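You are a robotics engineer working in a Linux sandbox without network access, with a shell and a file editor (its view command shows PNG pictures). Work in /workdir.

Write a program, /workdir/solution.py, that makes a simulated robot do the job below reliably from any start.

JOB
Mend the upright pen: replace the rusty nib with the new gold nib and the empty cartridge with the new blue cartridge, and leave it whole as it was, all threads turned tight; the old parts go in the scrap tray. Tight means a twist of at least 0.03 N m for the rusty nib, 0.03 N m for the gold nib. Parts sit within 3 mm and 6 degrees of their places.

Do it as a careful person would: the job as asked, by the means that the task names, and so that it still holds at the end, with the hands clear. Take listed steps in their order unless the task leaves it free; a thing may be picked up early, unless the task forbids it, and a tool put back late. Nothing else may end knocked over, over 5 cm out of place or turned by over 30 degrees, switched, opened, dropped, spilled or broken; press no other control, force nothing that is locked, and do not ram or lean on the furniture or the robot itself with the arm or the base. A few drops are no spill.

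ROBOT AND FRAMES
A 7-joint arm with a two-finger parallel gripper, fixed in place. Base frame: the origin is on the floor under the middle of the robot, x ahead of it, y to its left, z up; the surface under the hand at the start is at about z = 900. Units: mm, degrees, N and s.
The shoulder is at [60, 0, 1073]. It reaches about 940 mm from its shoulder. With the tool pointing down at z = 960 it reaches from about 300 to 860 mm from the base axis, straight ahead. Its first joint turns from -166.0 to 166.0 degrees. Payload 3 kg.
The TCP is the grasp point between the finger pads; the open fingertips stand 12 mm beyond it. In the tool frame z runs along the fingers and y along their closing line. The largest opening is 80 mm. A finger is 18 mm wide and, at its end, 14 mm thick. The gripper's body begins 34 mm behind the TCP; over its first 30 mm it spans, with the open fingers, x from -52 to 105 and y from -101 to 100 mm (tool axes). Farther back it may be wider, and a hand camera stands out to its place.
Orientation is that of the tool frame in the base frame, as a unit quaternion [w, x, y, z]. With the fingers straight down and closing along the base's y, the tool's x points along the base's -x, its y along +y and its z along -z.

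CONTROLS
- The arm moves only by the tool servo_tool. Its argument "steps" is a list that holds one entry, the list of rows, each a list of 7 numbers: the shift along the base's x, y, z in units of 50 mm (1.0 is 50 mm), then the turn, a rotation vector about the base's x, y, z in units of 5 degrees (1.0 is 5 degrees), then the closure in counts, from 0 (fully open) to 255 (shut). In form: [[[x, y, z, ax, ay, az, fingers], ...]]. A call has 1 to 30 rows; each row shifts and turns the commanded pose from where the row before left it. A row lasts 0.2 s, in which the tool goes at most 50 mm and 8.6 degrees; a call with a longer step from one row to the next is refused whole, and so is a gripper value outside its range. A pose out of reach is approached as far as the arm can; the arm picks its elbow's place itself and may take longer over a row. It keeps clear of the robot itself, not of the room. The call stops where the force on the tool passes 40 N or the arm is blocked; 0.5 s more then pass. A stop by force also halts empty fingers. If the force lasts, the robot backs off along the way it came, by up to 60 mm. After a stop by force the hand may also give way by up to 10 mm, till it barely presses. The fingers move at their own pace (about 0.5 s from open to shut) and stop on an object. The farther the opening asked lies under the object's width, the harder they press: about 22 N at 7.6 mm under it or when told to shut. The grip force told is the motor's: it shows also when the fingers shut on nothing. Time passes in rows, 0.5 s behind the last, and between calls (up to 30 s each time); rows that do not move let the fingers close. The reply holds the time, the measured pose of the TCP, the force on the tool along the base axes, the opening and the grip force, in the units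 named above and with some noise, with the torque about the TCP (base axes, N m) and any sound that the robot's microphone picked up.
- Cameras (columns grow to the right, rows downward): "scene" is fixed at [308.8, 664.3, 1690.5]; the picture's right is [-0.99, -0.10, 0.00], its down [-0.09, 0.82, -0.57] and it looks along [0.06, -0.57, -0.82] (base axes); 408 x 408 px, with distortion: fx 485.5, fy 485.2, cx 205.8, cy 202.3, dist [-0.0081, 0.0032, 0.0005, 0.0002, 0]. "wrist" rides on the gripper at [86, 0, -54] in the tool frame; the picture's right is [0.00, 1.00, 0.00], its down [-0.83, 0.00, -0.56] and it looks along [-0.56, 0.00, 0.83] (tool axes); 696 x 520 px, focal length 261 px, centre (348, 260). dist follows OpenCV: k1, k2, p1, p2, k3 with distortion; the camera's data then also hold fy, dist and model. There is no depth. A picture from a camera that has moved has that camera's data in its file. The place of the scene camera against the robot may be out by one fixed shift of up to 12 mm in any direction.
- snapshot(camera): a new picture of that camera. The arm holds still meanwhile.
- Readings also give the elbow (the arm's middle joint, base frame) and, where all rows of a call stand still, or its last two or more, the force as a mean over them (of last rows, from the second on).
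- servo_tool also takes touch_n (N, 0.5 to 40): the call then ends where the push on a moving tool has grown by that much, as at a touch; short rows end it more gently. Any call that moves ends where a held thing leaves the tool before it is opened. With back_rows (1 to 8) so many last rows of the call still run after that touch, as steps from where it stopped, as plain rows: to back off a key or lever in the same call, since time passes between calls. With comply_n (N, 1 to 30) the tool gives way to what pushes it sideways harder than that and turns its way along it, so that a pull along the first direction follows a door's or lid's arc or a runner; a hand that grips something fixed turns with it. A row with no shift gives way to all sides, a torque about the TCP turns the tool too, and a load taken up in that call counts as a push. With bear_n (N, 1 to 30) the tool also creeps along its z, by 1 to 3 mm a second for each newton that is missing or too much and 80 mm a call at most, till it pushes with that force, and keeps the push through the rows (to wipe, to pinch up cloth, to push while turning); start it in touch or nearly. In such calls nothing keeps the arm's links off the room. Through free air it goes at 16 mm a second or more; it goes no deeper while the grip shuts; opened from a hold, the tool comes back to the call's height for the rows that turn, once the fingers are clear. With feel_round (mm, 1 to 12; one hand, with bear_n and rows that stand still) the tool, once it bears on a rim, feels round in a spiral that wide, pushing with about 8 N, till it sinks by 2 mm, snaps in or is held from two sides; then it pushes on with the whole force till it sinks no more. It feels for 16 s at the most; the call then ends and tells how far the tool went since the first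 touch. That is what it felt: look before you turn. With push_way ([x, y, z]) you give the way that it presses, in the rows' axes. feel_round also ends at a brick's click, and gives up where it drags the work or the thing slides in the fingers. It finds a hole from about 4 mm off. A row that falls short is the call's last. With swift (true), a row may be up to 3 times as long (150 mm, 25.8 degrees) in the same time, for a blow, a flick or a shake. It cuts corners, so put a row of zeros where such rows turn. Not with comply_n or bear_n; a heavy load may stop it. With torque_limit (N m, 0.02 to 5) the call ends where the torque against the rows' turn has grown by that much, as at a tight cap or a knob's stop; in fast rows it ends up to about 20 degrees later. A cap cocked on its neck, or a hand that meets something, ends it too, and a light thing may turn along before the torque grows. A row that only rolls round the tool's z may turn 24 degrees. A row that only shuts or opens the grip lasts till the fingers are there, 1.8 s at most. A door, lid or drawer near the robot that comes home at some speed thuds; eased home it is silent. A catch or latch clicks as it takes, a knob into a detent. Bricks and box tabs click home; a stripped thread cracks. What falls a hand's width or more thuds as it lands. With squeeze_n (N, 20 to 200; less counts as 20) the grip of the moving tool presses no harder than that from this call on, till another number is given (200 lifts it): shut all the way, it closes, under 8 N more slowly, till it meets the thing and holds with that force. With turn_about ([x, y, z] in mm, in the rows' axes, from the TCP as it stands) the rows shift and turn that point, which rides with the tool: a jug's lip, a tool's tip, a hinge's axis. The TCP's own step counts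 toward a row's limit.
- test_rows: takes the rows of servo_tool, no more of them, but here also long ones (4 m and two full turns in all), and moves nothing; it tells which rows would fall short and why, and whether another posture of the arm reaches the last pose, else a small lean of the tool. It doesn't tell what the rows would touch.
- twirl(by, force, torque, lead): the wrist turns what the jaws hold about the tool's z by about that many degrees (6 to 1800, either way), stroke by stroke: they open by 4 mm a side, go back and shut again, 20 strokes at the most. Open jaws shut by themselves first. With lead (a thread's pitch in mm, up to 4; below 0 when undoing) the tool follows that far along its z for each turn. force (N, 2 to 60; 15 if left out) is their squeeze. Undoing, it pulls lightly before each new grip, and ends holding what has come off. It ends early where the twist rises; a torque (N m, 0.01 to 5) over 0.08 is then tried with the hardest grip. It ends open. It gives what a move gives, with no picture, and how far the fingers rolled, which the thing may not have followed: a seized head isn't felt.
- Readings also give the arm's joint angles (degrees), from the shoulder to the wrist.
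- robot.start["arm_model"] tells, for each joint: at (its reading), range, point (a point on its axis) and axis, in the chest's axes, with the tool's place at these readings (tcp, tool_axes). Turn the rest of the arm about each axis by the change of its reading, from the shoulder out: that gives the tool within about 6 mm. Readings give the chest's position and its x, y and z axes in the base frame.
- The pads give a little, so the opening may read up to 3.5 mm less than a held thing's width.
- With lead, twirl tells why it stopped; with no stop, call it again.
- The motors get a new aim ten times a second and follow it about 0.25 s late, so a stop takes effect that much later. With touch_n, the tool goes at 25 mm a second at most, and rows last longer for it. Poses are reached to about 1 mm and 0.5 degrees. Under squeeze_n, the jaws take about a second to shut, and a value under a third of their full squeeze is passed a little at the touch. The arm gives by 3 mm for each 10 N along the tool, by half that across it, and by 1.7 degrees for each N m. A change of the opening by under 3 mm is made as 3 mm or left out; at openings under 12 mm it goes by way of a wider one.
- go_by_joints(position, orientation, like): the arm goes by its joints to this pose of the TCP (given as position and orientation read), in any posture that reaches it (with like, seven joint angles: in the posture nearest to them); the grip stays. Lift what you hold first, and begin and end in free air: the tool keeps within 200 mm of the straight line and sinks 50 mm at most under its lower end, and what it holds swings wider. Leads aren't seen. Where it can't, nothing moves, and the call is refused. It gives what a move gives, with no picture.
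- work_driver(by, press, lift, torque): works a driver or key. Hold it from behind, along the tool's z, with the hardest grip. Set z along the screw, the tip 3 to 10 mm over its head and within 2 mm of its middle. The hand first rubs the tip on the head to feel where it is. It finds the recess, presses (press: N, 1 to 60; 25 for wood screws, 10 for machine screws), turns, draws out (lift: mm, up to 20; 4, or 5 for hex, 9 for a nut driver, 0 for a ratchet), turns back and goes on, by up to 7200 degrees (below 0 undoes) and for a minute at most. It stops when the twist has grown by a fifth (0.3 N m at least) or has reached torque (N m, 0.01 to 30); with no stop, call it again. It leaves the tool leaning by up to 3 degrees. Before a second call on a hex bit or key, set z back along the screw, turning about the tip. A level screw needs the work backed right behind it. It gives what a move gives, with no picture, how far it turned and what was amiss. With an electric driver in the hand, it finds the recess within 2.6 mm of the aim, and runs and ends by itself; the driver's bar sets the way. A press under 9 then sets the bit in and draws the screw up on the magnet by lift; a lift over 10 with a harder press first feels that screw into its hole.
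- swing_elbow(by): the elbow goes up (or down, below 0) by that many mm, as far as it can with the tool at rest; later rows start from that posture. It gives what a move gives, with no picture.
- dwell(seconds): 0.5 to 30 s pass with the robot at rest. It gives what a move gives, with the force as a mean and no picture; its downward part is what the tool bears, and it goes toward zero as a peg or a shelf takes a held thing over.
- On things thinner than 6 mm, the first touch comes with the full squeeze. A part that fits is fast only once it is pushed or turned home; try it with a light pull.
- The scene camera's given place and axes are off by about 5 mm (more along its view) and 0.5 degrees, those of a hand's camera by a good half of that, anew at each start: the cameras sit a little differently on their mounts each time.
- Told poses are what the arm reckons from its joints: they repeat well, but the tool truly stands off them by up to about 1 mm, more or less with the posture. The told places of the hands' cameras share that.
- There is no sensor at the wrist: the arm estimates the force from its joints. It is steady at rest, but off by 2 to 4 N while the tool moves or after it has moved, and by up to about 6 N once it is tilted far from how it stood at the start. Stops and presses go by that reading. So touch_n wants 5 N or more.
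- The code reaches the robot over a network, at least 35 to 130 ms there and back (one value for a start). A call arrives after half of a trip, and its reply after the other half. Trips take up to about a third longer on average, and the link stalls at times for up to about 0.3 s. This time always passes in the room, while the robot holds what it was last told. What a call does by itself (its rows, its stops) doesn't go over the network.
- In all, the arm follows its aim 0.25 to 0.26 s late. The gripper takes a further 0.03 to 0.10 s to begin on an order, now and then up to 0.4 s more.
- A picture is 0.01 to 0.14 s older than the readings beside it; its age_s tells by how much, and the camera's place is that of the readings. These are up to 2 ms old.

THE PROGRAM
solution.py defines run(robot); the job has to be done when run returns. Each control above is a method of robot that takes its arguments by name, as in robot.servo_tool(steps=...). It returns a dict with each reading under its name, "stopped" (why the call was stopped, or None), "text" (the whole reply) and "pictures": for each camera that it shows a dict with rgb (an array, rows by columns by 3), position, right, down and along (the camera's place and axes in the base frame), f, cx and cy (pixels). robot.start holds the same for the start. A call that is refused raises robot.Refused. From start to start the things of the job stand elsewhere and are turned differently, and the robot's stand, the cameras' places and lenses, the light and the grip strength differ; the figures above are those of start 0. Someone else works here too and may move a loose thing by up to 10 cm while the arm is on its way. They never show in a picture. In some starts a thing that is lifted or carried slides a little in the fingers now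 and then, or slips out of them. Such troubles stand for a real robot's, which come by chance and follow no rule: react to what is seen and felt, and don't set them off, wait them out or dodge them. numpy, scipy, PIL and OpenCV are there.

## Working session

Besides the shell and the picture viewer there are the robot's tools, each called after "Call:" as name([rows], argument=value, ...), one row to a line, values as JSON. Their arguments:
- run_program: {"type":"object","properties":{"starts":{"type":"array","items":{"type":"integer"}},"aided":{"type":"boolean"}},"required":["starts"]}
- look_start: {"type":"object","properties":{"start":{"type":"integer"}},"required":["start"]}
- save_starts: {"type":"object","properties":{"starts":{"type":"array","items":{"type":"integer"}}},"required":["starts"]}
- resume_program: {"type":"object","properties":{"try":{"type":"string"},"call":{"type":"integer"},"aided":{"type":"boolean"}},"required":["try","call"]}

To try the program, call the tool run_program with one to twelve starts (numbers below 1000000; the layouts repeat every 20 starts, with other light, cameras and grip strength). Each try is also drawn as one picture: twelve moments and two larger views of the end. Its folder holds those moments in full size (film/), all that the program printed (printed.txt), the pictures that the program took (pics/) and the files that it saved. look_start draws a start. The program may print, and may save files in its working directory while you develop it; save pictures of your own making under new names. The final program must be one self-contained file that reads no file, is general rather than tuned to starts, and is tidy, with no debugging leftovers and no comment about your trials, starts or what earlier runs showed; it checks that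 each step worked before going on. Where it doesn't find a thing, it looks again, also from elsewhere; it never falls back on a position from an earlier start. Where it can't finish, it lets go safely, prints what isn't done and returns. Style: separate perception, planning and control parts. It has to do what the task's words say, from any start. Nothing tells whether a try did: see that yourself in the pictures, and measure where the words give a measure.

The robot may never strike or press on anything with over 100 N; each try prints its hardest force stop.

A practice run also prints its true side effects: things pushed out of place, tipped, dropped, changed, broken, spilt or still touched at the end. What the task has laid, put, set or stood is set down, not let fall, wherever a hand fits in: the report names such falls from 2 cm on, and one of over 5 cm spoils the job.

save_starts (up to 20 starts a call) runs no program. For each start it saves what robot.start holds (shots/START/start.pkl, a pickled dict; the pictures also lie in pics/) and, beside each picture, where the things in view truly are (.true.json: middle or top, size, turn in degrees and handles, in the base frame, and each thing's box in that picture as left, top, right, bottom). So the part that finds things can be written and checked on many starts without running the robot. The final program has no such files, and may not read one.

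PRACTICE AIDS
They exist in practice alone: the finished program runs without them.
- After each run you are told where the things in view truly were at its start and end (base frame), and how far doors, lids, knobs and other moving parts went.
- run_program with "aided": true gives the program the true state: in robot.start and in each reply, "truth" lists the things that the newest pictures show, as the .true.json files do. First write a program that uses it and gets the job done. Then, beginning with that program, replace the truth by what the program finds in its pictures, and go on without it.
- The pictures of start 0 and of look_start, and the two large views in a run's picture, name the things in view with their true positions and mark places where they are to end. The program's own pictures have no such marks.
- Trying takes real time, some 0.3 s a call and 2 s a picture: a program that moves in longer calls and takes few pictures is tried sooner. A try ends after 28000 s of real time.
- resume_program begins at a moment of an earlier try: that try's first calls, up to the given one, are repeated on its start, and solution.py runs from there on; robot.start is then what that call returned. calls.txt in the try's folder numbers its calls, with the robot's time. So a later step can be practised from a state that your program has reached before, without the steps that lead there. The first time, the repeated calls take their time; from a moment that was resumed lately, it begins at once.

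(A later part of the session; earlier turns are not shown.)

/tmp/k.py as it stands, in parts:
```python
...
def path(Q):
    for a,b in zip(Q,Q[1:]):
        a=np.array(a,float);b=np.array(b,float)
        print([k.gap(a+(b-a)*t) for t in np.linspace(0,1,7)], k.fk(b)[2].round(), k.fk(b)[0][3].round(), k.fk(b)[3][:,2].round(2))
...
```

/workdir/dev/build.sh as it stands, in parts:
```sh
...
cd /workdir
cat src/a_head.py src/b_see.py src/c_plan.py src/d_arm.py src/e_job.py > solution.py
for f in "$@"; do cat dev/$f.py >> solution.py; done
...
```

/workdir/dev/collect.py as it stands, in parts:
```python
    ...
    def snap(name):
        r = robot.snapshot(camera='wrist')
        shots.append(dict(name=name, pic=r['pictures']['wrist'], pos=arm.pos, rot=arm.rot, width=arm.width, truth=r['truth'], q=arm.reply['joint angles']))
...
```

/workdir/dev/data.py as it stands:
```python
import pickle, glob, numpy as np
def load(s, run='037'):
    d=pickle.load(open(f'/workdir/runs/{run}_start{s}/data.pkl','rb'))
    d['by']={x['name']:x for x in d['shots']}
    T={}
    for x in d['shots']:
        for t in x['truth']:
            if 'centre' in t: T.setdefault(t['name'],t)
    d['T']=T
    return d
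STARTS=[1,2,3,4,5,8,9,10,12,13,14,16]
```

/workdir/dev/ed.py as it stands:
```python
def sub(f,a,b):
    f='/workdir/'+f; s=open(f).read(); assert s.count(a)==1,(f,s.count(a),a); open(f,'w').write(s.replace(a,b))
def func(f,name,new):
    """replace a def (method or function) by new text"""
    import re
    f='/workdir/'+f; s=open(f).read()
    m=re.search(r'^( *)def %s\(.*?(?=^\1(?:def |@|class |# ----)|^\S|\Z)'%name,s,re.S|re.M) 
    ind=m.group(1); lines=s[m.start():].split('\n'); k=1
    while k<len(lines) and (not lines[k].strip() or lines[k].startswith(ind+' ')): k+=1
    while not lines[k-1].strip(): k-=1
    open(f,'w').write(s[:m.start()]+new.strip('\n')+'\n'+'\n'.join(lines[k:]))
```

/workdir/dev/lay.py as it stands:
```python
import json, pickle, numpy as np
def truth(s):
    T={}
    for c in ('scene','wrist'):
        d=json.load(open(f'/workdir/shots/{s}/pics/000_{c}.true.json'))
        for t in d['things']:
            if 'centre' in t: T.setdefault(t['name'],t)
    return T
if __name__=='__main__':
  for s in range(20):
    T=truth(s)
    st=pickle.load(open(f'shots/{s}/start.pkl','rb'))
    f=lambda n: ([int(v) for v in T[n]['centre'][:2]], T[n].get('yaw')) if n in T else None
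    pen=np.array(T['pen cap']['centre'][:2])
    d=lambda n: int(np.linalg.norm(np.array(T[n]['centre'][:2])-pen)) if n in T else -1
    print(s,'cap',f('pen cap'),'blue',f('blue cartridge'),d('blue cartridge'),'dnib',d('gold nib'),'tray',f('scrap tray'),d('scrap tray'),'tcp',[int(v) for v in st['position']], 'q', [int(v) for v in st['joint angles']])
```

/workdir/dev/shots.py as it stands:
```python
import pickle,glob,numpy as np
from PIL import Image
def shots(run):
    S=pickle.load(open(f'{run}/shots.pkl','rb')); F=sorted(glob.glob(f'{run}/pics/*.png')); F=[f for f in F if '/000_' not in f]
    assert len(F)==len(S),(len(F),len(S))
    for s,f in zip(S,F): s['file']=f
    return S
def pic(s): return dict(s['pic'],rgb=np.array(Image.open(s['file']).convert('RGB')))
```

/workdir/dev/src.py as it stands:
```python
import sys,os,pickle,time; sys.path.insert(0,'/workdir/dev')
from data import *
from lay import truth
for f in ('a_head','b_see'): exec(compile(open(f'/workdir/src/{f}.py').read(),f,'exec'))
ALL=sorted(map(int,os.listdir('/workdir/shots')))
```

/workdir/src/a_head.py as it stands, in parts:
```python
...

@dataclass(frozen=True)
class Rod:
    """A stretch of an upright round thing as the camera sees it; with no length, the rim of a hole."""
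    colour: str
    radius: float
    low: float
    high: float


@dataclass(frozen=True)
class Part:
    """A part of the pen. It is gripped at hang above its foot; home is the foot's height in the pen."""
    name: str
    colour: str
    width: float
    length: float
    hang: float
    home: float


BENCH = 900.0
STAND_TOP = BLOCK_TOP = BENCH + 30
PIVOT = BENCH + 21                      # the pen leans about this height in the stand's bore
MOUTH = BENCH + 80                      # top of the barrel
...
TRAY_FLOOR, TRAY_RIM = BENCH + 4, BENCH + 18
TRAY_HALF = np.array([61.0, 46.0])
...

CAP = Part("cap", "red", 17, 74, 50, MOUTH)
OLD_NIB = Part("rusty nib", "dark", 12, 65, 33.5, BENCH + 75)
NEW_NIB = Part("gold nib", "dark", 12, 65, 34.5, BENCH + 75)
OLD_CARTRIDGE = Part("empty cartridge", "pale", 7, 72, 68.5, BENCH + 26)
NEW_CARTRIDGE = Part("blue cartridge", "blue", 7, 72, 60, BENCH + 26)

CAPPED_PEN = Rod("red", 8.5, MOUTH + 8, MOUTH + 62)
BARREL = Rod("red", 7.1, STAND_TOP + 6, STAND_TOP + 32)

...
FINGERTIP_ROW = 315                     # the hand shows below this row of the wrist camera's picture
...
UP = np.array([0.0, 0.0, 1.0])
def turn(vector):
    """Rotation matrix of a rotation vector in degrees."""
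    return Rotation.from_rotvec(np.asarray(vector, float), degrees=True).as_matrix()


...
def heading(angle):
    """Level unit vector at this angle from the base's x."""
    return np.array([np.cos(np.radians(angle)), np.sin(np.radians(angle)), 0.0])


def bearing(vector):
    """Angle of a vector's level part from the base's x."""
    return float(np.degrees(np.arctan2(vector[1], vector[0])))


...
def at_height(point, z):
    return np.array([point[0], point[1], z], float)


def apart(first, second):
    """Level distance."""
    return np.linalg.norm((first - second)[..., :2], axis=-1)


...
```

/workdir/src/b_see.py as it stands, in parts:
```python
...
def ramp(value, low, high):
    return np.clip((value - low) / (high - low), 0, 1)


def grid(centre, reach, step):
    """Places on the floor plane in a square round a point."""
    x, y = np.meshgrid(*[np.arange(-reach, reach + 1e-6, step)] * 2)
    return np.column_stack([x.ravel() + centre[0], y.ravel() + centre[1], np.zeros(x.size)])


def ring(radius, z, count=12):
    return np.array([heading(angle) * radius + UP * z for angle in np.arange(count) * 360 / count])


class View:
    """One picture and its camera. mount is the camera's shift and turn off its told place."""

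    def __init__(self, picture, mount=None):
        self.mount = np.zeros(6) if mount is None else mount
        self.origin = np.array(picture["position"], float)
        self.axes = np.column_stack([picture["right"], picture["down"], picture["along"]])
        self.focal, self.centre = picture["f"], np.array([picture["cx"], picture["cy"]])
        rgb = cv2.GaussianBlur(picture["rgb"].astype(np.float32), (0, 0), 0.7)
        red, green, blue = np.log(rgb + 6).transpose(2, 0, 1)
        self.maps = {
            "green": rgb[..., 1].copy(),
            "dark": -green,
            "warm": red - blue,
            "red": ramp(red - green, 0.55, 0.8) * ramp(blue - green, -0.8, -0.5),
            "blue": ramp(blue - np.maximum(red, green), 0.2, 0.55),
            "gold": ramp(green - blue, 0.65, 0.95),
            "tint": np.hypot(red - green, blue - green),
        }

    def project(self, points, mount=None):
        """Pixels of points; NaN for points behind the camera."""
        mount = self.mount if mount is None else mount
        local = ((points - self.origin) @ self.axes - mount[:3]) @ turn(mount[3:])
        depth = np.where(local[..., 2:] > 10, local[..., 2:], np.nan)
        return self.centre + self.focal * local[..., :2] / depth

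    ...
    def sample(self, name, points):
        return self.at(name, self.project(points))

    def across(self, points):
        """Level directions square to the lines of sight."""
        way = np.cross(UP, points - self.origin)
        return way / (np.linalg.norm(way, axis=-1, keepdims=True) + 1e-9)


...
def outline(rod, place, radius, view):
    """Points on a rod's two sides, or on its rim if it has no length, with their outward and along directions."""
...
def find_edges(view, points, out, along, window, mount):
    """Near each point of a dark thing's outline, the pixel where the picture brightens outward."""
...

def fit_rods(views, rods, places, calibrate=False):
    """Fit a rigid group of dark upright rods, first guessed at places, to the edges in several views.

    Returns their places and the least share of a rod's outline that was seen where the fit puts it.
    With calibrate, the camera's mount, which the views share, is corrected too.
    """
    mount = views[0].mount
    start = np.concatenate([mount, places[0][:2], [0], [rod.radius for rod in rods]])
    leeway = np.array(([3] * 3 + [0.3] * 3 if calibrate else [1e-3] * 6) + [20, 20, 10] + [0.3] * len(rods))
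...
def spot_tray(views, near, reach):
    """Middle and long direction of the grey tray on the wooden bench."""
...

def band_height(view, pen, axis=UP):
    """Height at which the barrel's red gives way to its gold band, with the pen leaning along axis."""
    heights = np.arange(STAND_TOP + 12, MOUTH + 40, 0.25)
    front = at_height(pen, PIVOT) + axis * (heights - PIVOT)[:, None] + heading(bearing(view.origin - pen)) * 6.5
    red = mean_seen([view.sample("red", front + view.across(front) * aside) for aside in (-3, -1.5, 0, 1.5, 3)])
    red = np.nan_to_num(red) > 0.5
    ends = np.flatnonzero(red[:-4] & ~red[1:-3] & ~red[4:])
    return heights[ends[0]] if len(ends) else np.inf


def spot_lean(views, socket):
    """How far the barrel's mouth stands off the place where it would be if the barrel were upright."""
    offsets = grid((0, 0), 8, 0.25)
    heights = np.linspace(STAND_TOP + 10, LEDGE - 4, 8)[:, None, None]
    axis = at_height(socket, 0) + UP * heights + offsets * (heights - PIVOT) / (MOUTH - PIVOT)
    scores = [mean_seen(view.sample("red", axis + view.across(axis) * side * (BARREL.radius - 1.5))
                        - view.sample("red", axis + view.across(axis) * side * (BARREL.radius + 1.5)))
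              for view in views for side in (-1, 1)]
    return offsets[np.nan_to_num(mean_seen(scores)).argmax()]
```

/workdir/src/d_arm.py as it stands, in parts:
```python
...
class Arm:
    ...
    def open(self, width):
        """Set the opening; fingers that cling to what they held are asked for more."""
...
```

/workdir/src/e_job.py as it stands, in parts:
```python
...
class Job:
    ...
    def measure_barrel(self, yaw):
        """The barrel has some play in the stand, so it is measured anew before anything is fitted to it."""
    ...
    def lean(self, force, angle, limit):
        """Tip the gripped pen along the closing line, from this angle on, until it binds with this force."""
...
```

```bash
cd /workdir && python3 - <<'EOF'
import sys; sys.path.insert(0,'dev')
from ed import *
s=open('src/b_see.py').read(); s=s[:s.index('\n\ndef spot_lean')]; open('src/b_see.py','w').write(s)
func('src/b_see.py','fit_rods','''
def fit_rods(views, rods, places, calibrate=False, leaning=False):
    """Fit a rigid group of dark upright rods, first guessed at places, to the edges in several views.

    With calibrate, the camera's mount, which the views share, is corrected too; with leaning, the rods may lean.
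    """
    mount = views[0].mount
    start = np.concatenate([mount, places[0][:2], [0, 0, 0], [rod.radius for rod in rods]])
    leeway = np.array(([3] * 3 + [0.3] * 3 if calibrate else [1e-3] * 6) + [20, 20, 10]
                      + [0.2 if leaning else 1e-5] * 2 + [0.3] * len(rods))
    pairs = [(k, view) for k in range(len(rods)) for view in views]

    def place(values, k):
        return at_height(values[6:8], 0) + turn(UP * values[8]) @ (places[k] - places[0])

    def model(values, k, view):
        points, out, along = outline(rods[k], place(values, k), values[11 + k], view)
        return points + at_height(values[9:11], 0) * (points[:, 2:] - rods[k].low), out, along

    def misses(values):
        return [np.where(found, np.sum(normal * (edge - view.project(model(values, k, view)[0], values[:6])), axis=1),
                         np.nan) for (k, view), (edge, normal, found) in zip(pairs, edges)]

    values = start
    for window in (10, 6, 3, 2) if calibrate else (6, 3, 2):
        edges = [find_edges(view, *model(values, k, view), window, values[:6]) for k, view in pairs]
        values = start + leeway * least_squares(
            lambda x: np.concatenate([np.nan_to_num(np.concatenate(misses(start + leeway * x))), x]),
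            (values - start) / leeway, loss="soft_l1", f_scale=window / 6).x
    share = np.array([np.mean(np.abs(miss) < 1) for miss in misses(values)]).reshape(len(rods), -1).mean(axis=1).min()
    if calibrate and share > 0.5:
        mount[:] = values[:6]
    return Fit([place(values, k) for k in range(len(rods))], at_height(values[9:11], 0), share)
''')
sub('src/b_see.py','''def fit_rods(views''','''@dataclass(frozen=True)
class Fit:
    """Places of fitted rods, their level shift per mm of height, and the least share of an outline that was seen."""
    places: list
    slope: np.ndarray
    share: float


def fit_rods(views''')
EOF
cat > /tmp/t.py <<'EOF'
import sys,re,glob; sys.path.insert(0,'dev')
from shots import *
from src import *
R={}
for r in sorted(glob.glob('runs/052_*')):
    T=open(r+'/trace.txt').read(); S={s['n']:s for s in shots(r)}
    sock=np.array(eval(re.search(r'< fit_rods \[\[(\[.*?\])',T).group(1))); out=[]
    for m in re.finditer(r'> measure_barrel.*?< fit_rods \[\[(\[.*?\])\],(\S+?)\]',T,re.S):
        ns=[int(n) for n in re.findall(r'#(\d+) snap',m.group(0))]
        V=[View(pic(S[n]),S[n]['mount']) for n in ns]
        t={x['name']:x for x in S[ns[-1]]['truth'] if 'centre' in x}.get('pen barrel',{})
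        for lo,hi in ((6,32),(6,38),(10,38),(10,41),(12,36)):
            f=fit_rods(V,[Rod('red',7.1,930+lo,930+hi)],[sock],leaning=True)
            R.setdefault((lo,hi),[]).append((t.get('tilt'),np.degrees(np.linalg.norm(f.slope)),f.share))
for k,v in R.items():
    v=np.array(v,float); u=v[v[:,0]<=0]; print(k,'upright mean %.2f max %.2f share %.2f'%(u[:,1].mean(),u[:,1].max(),u[:,2].mean()),np.sort(u[:,1])[-5:].round(1),' '.join('%d:%.1f/%.2f'%tuple(x) for x in v[v[:,0]>0]))
EOF
python3 /tmp/t.py
```

```text
(6, 32) upright mean 1.56 max 5.00 share 0.90 [2.7 3.  3.1 3.2 5. ] 5:4.2/0.88 5:6.9/0.82 3:3.7/0.93 5:4.6/0.70 4:6.1/0.82 5:3.3/0.86 5:4.9/0.91 5:3.6/0.89 1:2.1/0.95 1:0.3/0.86 5:4.4/0.91 5:5.0/0.88 3:3.7/0.89 5:3.5/0.88 3:3.7/0.95 4:11.0/0.64
(6, 38) upright mean 1.25 max 3.40 share 0.85 [2.3 2.3 2.8 2.8 3.4] 5:4.2/0.84 5:4.4/0.77 3:3.9/0.84 5:10.3/0.57 4:4.8/0.75 5:4.1/0.82 5:4.7/0.89 5:4.4/0.88 1:1.3/0.95 1:0.9/0.70 5:4.5/0.91 5:4.9/0.86 3:3.5/0.73 5:3.8/0.82 3:3.8/0.89 4:9.9/0.64
(10, 38) upright mean 0.82 max 2.37 share 0.92 [1.7 1.7 1.8 2.1 2.4] 5:4.6/0.91 5:4.3/0.82 3:3.6/0.89 5:8.9/0.61 4:4.6/0.84 5:3.7/0.88 5:4.7/0.93 5:4.4/0.93 1:1.2/0.96 1:2.1/0.70 5:4.2/0.96 5:5.1/0.89 3:3.8/0.86 5:4.6/0.82 3:3.7/0.93 4:8.2/0.62
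(10, 41) upright mean 0.89 max 2.87 share 0.86 [1.9 2.  2.  2.4 2.9] 5:4.6/0.88 5:3.8/0.84 3:3.7/0.82 5:7.5/0.59 4:4.0/0.80 5:3.8/0.84 5:4.3/0.86 5:3.9/0.89 1:1.5/0.91 1:0.9/0.71 5:4.0/0.93 5:4.8/0.86 3:3.4/0.77 5:3.9/0.79 3:3.5/0.88 4:7.0/0.62
(12, 36) upright mean 0.84 max 6.55 share 0.96 [1.5 1.7 1.8 1.9 6.5] 5:4.6/0.95 5:4.4/0.89 3:3.7/0.96 5:8.4/0.64 4:4.2/0.89 5:4.4/0.95 5:5.0/0.98 5:4.8/0.98 1:1.7/1.00 1:1.6/0.75 5:4.4/1.00 5:5.0/0.95 3:3.7/0.88 5:5.0/0.88 3:3.4/0.95 4:6.4/0.66
```

```bash
cd /workdir && python3 - <<'EOF'
import sys; sys.path.insert(0,'dev')
from ed import *
sub('src/b_see.py','''    """One picture and its camera. mount is the camera's shift and turn off its told place."""

    def __init__(self, picture, mount=None):
        self.mount = np.zeros(6) if mount is None else mount
''','''    """One picture and its camera. mount is the camera's shift and turn off its told place, hand the tool's pose."""

    def __init__(self, picture, mount=None, hand=None):
        self.mount, self.hand = np.zeros(6) if mount is None else mount, hand
''')
sub('src/b_see.py','''            "warm": red - blue,
''','''            "black": ramp(np.median(green[:FINGERTIP_ROW]) - green, 0.6, 1.0),
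            "warm": red - blue,
''')
open('src/b_see.py','a').write('''

def colour_end(view, colour, line, aside):
    """Index of the point of a line at which a colour ends, on the line and beside it; None if it goes on."""
    shown = np.nan_to_num([view.sample(colour, line + aside * k) for k in (-1, 0, 1)]).max(axis=0) > 0.5
    ends = np.flatnonzero(shown[:-4] & ~shown[1:-3] & ~shown[4:])
    return ends[0] if len(ends) else None


def spot_foot(views, part, colour):
    depths = np.arange(part.hang - 12, part.hang + 26, 0.25)
    ends = []
    for view in views:
        pos, rot = view.hand
        ends.append(colour_end(view, colour, pos + rot[:, 0] * part.width / 2 + rot[:, 2] * depths[:, None], rot[:, 1] * part.width / 4))
    return min((depths[end] for end in ends if end is not None), default=None)
''')
EOF
cat > /tmp/t.py <<'EOF'
import sys,re,glob; sys.path.insert(0,'dev')
from shots import *
from src import *
P={p.name:(p,c) for p,c in ((CAP,'red'),(NEW_NIB,'black'),(OLD_NIB,'black'),(NEW_CARTRIDGE,'blue'))}
R={}
for r in sorted(glob.glob('runs/052_*')):
    for s in shots(r):
        if s['held'] in P:
            p,c=P[s['held']]; v=View(pic(s),s['mount'],(s['pos'],s['rot']))
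            t=[x for x in s['truth'] if 'centre' in x and p.name in x['name']]
            tr=((np.array(t[0]['centre'])-s['pos'])@s['rot'])[2]+p.length/2 if t else np.nan
            f=spot_foot([v],p,c)
            R.setdefault(p.name,[]).append(np.nan if f is None else f-tr)
for k,v in R.items(): print(k,'median %.1f'%np.nanmedian(v),np.round(v-np.nanmedian(v),1).tolist())
EOF
python3 /tmp/t.py
```

```text
cap median -6.1 [0.7, -0.1, 3.2, -0.0, 0.5, -0.2, -0.5, 0.7, -0.5, 0.3, 0.4, 0.9, -0.2, -0.4, -2.4, -2.0, 1.1, 0.5, 0.5, -0.7, -0.6, 1.5, -2.0, -2.0, -0.2, 0.9, 0.0, -0.8, -0.3, 0.9, -2.0, -3.0, 0.6, -0.8, -0.9, -0.7, 0.2, 2.5, 2.4, 0.9, 0.2, 1.6, 0.1, 0.7, -0.4, -1.8]
rusty nib median -1.5 [-3.2, 1.1, 0.0, -0.8, -0.7, 1.3, -1.2, -1.7, 0.5, 0.1, 0.4]
blue cartridge median -3.7 [2.9, 1.9, -0.0, -0.6, 0.3, -2.8, -1.3, -0.2, 2.2, 0.4, 1.6, 0.0, 0.9, -0.8, -0.1, nan, -1.1, -1.2, 2.6, 0.3, 0.3, -1.1]
gold nib median -1.2 [0.7, -0.2, 1.0, 1.3, 0.1, -1.6, -1.7, -0.9, 1.5, 0.4, -0.6, -0.1, 0.2, -0.7, -1.3, -1.5, -2.4, -0.9, 1.7, 1.1, 0.4, 0.6]
```

```bash
cd /workdir && cat > /tmp/t.py <<'EOF'
import sys,re,glob; sys.path.insert(0,'dev')
from shots import *
from src import *
ims=[]
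for r in sorted(glob.glob('runs/052_*')):
    best=None
    for s in shots(r):
        t={x['name']:x for x in s['truth'] if 'centre' in x}
        if 'empty cartridge' in t and t['empty cartridge']['centre'][2]<915:
            v=View(pic(s),s['mount']); c=np.array(t['scrap tray']['centre'],float) if 'scrap tray' in t else np.array(t['empty cartridge']['centre'],float)
            px=v.project(c[None])[0]; d=np.linalg.norm(c-v.origin)+ (300 if px[1]>300 or px[1]<40 or px[0]<50 or px[0]>640 else 0)
            if best is None or d<best[0]: best=(d,s,px)
    if best:
        im=Image.open(best[1]['file']).convert('RGB'); x,y=best[2]; ims.append(im.crop((int(x-90),int(y-80),int(x+90),int(y+80))).resize((300,266),Image.BICUBIC))
W=Image.new('RGB',(1200,266*3))
for i,im in enumerate(ims[:12]): W.paste(im,(i%4*300,i//4*266))
W.save('/tmp/a.png')
EOF
python3 /tmp/t.py
```

```text
(no output)
```

View /tmp/a.png

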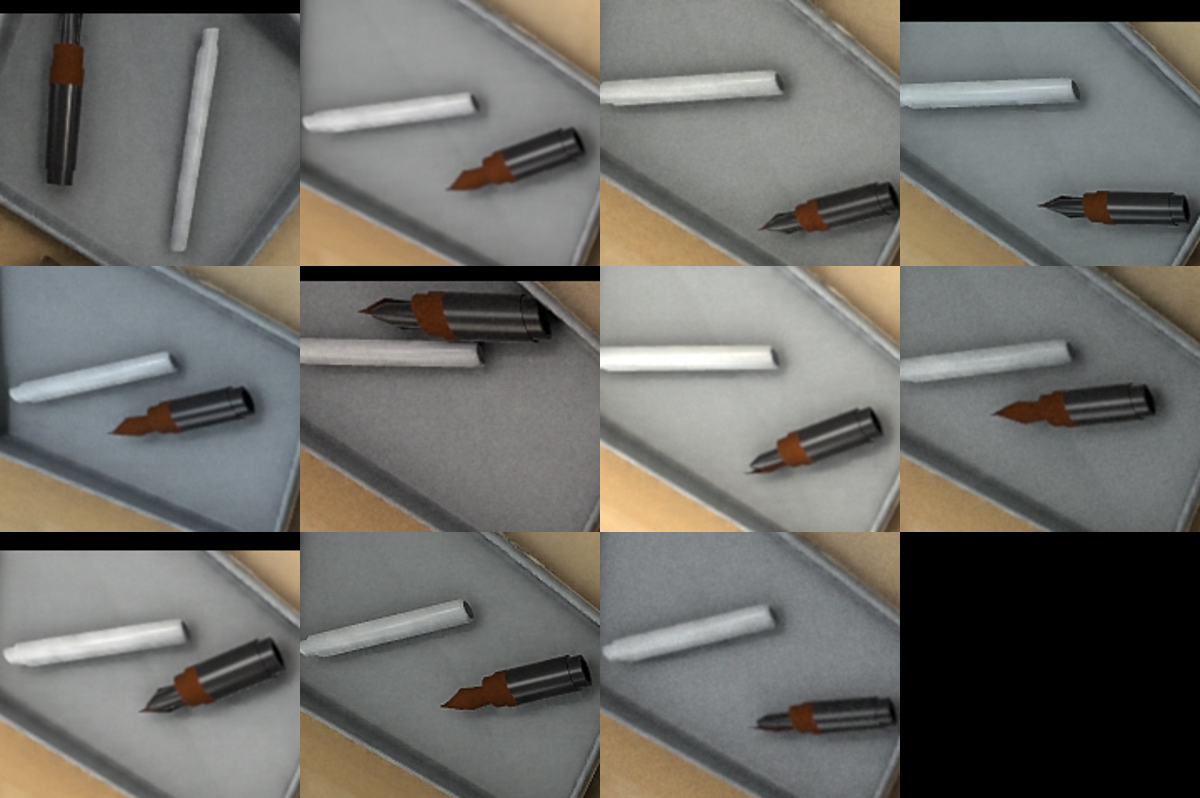

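```bash
cd /workdir && cp -r src /tmp/src_052 && python3 - <<'EOF'
import sys; sys.path.insert(0,'dev')
from ed import *
s=open('src/b_see.py').read(); s=s[:s.index('\n\ndef band_height')]
s=s.replace('''            "black": ramp(np.median(green[:FINGERTIP_ROW]) - green, 0.6, 1.0),
''','''            "pale": green,
''')
s+='''

def colour_end(view, colour, start, way, lengths, aside):
    """The first of these lengths along a line at which a colour ends, on the line and beside it."""
    line = start + way * lengths[:, None]
    shown = np.max([view.sample(colour, line + aside * k) for k in (-1, 0, 1)], axis=0)
    before = np.interp(lengths - 4, lengths, shown)
    ends = lengths[before - shown > 0.55]
    return ends[0] if len(ends) else np.inf


def band_height(view, pen, axis=UP):
    """Height at which the barrel's red gives way to its gold band, with the pen leaning along axis."""
    front = at_height(pen, PIVOT) + heading(bearing(view.origin - pen)) * 6.5
    return PIVOT + colour_end(view, "red", front, axis, np.arange(21, 100, 0.25), view.across(front) * 1.5)


def spot_foot(views, part):
    """How far beyond the TCP the held part's foot is; infinite if that cannot be seen."""
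    depths = np.arange(part.hang - 16, part.hang + 26, 0.25)
    return part.trim + min(colour_end(view, part.colour, pos + rot[:, 0] * part.width / 2, rot[:, 2], depths,
                                      rot[:, 1] * part.width / 4) for view in views for pos, rot in [view.hand])
'''
open('src/b_see.py','w').write(s)
sub('src/a_head.py','''    """A part of the pen. It is gripped at hang above its foot; home is the foot's height in the pen."""''','''    """A part of the pen. It is gripped at hang above its foot, and its colour ends at trim above its foot.

    home is the foot's height in the pen.
    """''')
sub('src/a_head.py','''    hang: float
    home: float
''','''    hang: float
    trim: float
    home: float
''')
for a,b in (('74, 50, MOUTH','74, 50, 5.5, MOUTH'),('65, 33.5,','65, 33.5, 1,'),('65, 34.5,','65, 34.5, 1,'),('72, 68.5,','72, 68.5, 0,'),('72, 60,','72, 60, 3,')): sub('src/a_head.py',a,b)
sub('src/a_head.py','Rod("red", 7.1, STAND_TOP + 6, STAND_TOP + 32)','Rod("red", 7.1, STAND_TOP + 11, STAND_TOP + 37)')
EOF
cat > /tmp/t.py <<'EOF'
import sys,re,glob; sys.path.insert(0,'dev')
from shots import *
from src import *
P={p.name:p for p in (CAP,NEW_NIB,NEW_CARTRIDGE)}
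R={}; B=[]
for r in sorted(glob.glob('runs/052_*')):
    S=shots(r); T=open(r+'/trace.txt').read(); D={s['n']:s for s in S}
    for n,b in re.findall(r'#(\d+) snap.*\n *< band (\S+)',T):
        s=D[int(n)]; B.append((float(b),band_height(View(pic(s),s['mount']),s['pen'],(UP-s['rot'][:,2])/2)))
    for s in S:
        if s['held'] in P:
            p=P[s['held']]; v=View(pic(s),s['mount'],(s['pos'],s['rot']))
            t=[x for x in s['truth'] if 'centre' in x and p.name in x['name']]
            tr=((np.array(t[0]['centre'])-s['pos'])@s['rot'])[2]+p.length/2 if t else np.nan
            R.setdefault(p.name,[]).append(spot_foot([v],p)-tr)
for k,v in R.items(): print(k,'median %.1f'%np.nanmedian(v),np.round(v-np.nanmedian(v),1).tolist())
B=np.array(B); print(np.round(B[:,1]-B[:,0],1).tolist(), B[:,1].min(), B[:,1].max())
EOF
python3 /tmp/t.py
```

```text
cap median -0.3 [0.7, -0.1, 3.1, 0.2, 0.5, -0.2, -0.5, 0.6, -0.5, 0.3, 0.6, 0.8, -0.0, -0.4, -2.2, -2.0, 1.0, 0.7, 0.4, -0.5, -0.7, 1.4, -2.0, -2.0, -0.2, 0.9, -0.0, -0.9, -0.3, 0.8, -2.0, -3.0, 0.6, -0.8, -1.0, -0.7, 0.4, 2.5, 2.3, 1.1, 0.2, 1.5, 0.0, 0.6, -0.5, -1.8]
blue cartridge median -0.1 [2.6, 2.6, -0.1, 0.4, -0.0, -0.1, -1.5, -0.5, 1.9, 0.3, 1.3, -0.0, 0.6, -0.3, -0.4, inf, -1.4, -0.7, 2.3, 1.5, 0.0, -0.1]
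gold nib median 0.1 [1.0, -0.2, 1.0, 1.3, 0.1, -1.6, -1.7, -0.9, 1.3, 0.6, -0.3, -0.1, 0.2, -0.7, -1.3, -1.5, -2.4, -0.9, 1.4, 0.9, 0.4, 0.6]
[0.2, 0.2, 0.2, 0.2, 0.8, 0.8, 0.8, 0.2, 0.5, 0.2, 0.2, 0.5, 0.5, 0.5, 0.5, 0.2, 0.5, 0.0, 0.2, 0.0, 0.2, 0.2, 0.2, 3.5, 0.2, 0.0, 0.2, 0.2, 1.0, 0.8, 1.0, 0.0, 0.2, 0.0, 0.2, 0.2, 0.8, 0.8, 0.8, 0.0, 0.2, 0.8, 0.2, 0.2, 0.8, 1.0, 0.8, 0.2, 1.5, 0.8, 0.2, 0.2, 1.0, 0.8, 0.8, 0.5, 0.5, 1.0, 0.2, 0.5, 0.8, 0.8, 0.2, 0.0, 0.2, 0.2, 0.2, 0.5, 0.2, 0.2, 0.5, 0.2, 0.2, 0.5, 0.2, 0.2, 0.8, 0.8, 0.8, 0.2, 0.2, 0.2, 0.5, 0.5, 0.2, 0.2, 0.5, 0.8, 0.5, 0.5] 971.25 976.25
```

```bash
cd /workdir && sed -i 's/shown = np.max(\[view.sample(colour, line + aside \* k) for k in (-1, 0, 1)\], axis=0)/shown = np.mean([view.sample(colour, line + aside * k) for k in (-1, -0.5, 0, 0.5, 1)], axis=0)/; s/view.across(front) \* 1.5)/view.across(front) * 3)/' src/b_see.py && python3 /tmp/t.py
cat >> src/b_see.py <<'EOF'


def spot_lying(view, part, tray):
    """Whether a part lies in the tray: a bar of its colour that stands out from the floor on both sides."""
    middle, angle = tray
    cells = grid((0, 0), TRAY_HALF[0], 1.5)
    size, best = int(np.sqrt(len(cells))), 0
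    floor = np.all(np.abs(cells[:, :2]) < TRAY_HALF - 2, axis=1)
    shown = view.sample(part.colour, at_height(middle, TRAY_FLOOR + part.width / 2) + cells @ turn(UP * angle).T)
    shown = np.where(floor, np.nan_to_num(shown - np.nanmedian(shown[floor])), 0).reshape(size, size)
    for way in ring(1, 0, 60)[:30]:
        along, aside = np.abs(cells @ way) < part.length / 4, cells @ np.cross(UP, way)
        strips = [along & (np.abs(aside - shift) < part.width / 4) for shift in (0, part.width, -part.width)]
        bar, left, right = (cv2.filter2D(shown, -1, (strip / strip.sum()).reshape(size, size)) for strip in strips)
        best = max(best, (bar - np.maximum(np.maximum(left, right), 0)).max())
    return best
EOF
cat > /tmp/t2.py <<'EOF'
import sys,re,glob; sys.path.insert(0,'dev')
from shots import *
from src import *
R={}
for r in sorted(glob.glob('runs/052_*')):
    for s in shots(r):
        t={x['name']:x for x in s['truth'] if 'centre' in x}
        if 'scrap tray' not in t: continue
        v=View(pic(s),s['mount']); c=np.array(t['scrap tray']['centre'],float); px=v.project(c[None])[0]
        if not(60<px[1]<260 and 100<px[0]<600) or apart(c,s['pos'])>170: continue
        tray=spot_tray([v],c,60)
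        if not tray: continue
        for p in (OLD_NIB,OLD_CARTRIDGE):
            inside=p.name in t and t[p.name]['centre'][2]<915
            R.setdefault((p.name,inside,apart(c,s['pos'])<20),[]).append(spot_lying(v,p,tray))
for k,v in sorted(R.items()): v=np.sort(v); print(k,len(v),v[:5].round(2),np.median(v).round(2),v[-5:].round(2))
EOF
python3 /tmp/t2.py
```

```text
cap median -0.9 [1.0, -0.4, 2.9, 0.2, 0.5, -0.2, -0.7, 0.9, -0.2, 0.0, 0.7, 0.6, 0.0, -0.9, -2.5, -1.7, 1.3, 1.0, 0.7, -0.2, -0.4, 0.7, -2.2, -2.2, -0.2, 0.9, -0.0, -0.6, -0.5, 0.4, -2.0, -2.8, 0.6, -0.6, -0.7, -0.7, 0.7, 2.2, 2.1, 1.1, 0.2, 1.5, -0.2, 0.7, -0.4, -1.8]
blue cartridge median 1.9 [0.1, inf, -2.3, inf, -2.0, inf, -3.8, -2.5, -0.1, inf, -0.7, -1.8, -1.4, inf, -2.1, inf, -3.5, inf, 0.8, inf, -2.3, inf]
gold nib median -0.4 [1.2, 0.1, 1.0, 1.3, -0.2, -1.6, -1.7, -0.9, 1.5, 0.6, -0.3, -0.1, 0.2, -0.7, -1.1, -1.3, -2.2, -0.7, 1.4, 0.9, 0.6, 0.5]
[0.0, 0.2, 0.2, 0.2, 0.2, 0.5, 0.5, 0.5, 0.2, 0.2, 0.2, 0.5, 0.2, 0.2, 0.2, 0.2, 0.2, 0.0, 0.2, 0.2, 0.2, 0.2, 0.2, 0.8, 0.0, 0.2, 0.5, 0.2, 0.8, 0.5, 0.5, 0.2, 0.0, 0.0, 0.2, 0.5, 0.2, 0.5, 0.2, 0.0, 0.5, 0.5, 0.2, 0.5, 0.2, 0.2, 0.0, 0.2, 0.8, 0.2, 0.2, 0.2, 0.5, 0.2, 0.2, 0.5, 0.5, 0.5, 0.2, 0.2, 0.2, 0.5, 0.0, 0.2, 0.0, 0.5, 0.2, 0.5, 0.0, 0.0, 0.2, 0.0, 0.2, 0.5, 0.2, 0.2, 0.2, 0.2, 0.5, 0.5, 0.2, 0.2, 0.2, 0.5, 0.2, 0.5, 0.2, 0.5, 0.5, 0.2] 971.5 975.5
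```

```bash
cd /workdir && sed -i 's|rot\[:, 1\] \* part.width / 4) for view|rot[:, 1] * part.width / 8) for view|' src/b_see.py && python3 /tmp/t.py | head -3; python3 - <<'EOF'
import sys; sys.path.insert(0,'dev')
from shots import *
s=shots('runs/052_start1010')[20]
print([x for x in s['truth'] if 'tray' in x['name']])
EOF
```

```text
cap median -0.4 [0.8, -0.0, 3.0, 0.0, 0.3, -0.1, -0.7, 0.7, -0.4, 0.1, 0.5, 0.7, -0.2, -0.6, -2.4, -1.9, 1.1, 0.6, 0.5, -0.6, -0.8, 0.8, -2.2, -2.2, -0.1, 0.7, 0.1, -0.8, -0.5, 0.7, -1.9, -2.9, 0.7, -0.7, -0.9, -0.6, 0.2, 2.6, 2.4, 1.2, 0.3, 1.6, -0.1, 0.7, -0.6, -1.7]
blue cartridge median 0.1 [2.2, 2.9, -0.5, 0.7, -0.2, inf, -1.8, -0.7, 1.4, 0.1, 1.1, -0.3, 0.4, -0.3, -0.6, inf, -1.7, -1.0, 2.4, inf, -0.5, -0.1]
gold nib median -0.1 [1.1, -0.0, 0.9, 1.4, -0.3, -1.5, -1.5, -0.8, 1.4, 0.5, -0.5, 0.0, 0.3, -0.6, -1.2, -1.4, -2.3, -0.8, 1.5, 1.0, 0.8, 0.7]
[{'name': 'scrap tray', 'top': [420.0, 160.0, 904.0], 'size': [122.0, 92.0], 'yaw': -90.0}, {'name': 'scrap tray', 'centre': [420.0, 160.0, 909.0], 'size': [130.0, 100.0, 18.0], 'yaw': -90.0, 'tilt': 0, 'foot_top_z': [900.0, 918.0]}]
```

```bash
cd /workdir && sed -i 's/Part("cap", "red"/Part("cap", "dark"/; s/Part("blue cartridge", "blue"/Part("blue cartridge", "dark"/' src/a_head.py && python3 /tmp/t.py | head -3; sed -i 's/spot_tray(\[v\],c,60)/spot_tray([v],c,330)/' /tmp/t2.py; time python3 /tmp/t2.py
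```

```text
cap median 0.2 [0.4, -0.7, 2.8, 0.4, 0.7, 0.0, -0.5, 1.1, -0.3, 0.2, 0.6, 1.0, -0.0, -0.7, -2.5, -1.8, 1.0, 0.5, 0.6, -0.5, -0.9, 0.4, -2.3, -1.8, -0.5, 0.8, -0.1, -0.7, -0.6, 4.3, -2.0, -2.8, 1.0, -0.6, -1.0, -0.8, 0.3, 2.2, 2.0, 1.3, 0.4, 1.5, -0.0, 0.9, -0.7, -1.6]
blue cartridge median 1.3 [2.0, 1.8, -0.2, 0.8, -0.1, 0.0, -1.4, -0.6, 1.0, 0.5, 1.2, 0.1, 0.8, -0.2, -0.5, -0.6, -1.3, -0.6, 2.2, 1.4, -0.4, -0.0]
gold nib median -0.1 [1.1, -0.0, 0.9, 1.4, -0.3, -1.5, -1.5, -0.8, 1.4, 0.5, -0.5, 0.0, 0.3, -0.6, -1.2, -1.4, -2.3, -0.8, 1.5, 1.0, 0.8, 0.7]
('empty cartridge', False, np.False_) 50 [0.01 0.01 0.01 0.01 0.01] 0.02 [0.05 0.05 0.05 0.06 0.07]
('empty cartridge', False, np.True_) 22 [0.03 0.03 0.04 0.04 0.04] 0.06 [0.07 0.08 0.08 0.08 0.09]
('empty cartridge', True, np.False_) 70 [0.3  0.31 0.32 0.33 0.36] 0.42 [0.49 0.5  0.5  0.5  0.51]
('rusty nib', False, np.False_) 39 [0.23 0.26 0.27 0.3  0.3 ] 0.4 [0.68 0.77 0.81 0.82 0.94]
('rusty nib', False, np.True_) 11 [0.27 0.29 0.3  0.31 0.32] 0.32 [0.35 0.35 0.35 0.44 0.66]
('rusty nib', True, np.False_) 81 [0.61 0.61 0.69 0.7  0.7 ] 0.85 [1.14 1.17 1.19 1.28 1.28]
('rusty nib', True, np.True_) 11 [0.71 0.73 0.73 0.79 0.79] 0.83 [0.85 0.87 0.87 0.91 0.93]
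real	1m7.688s
user	1m5.349s
sys	0m0.229s
```

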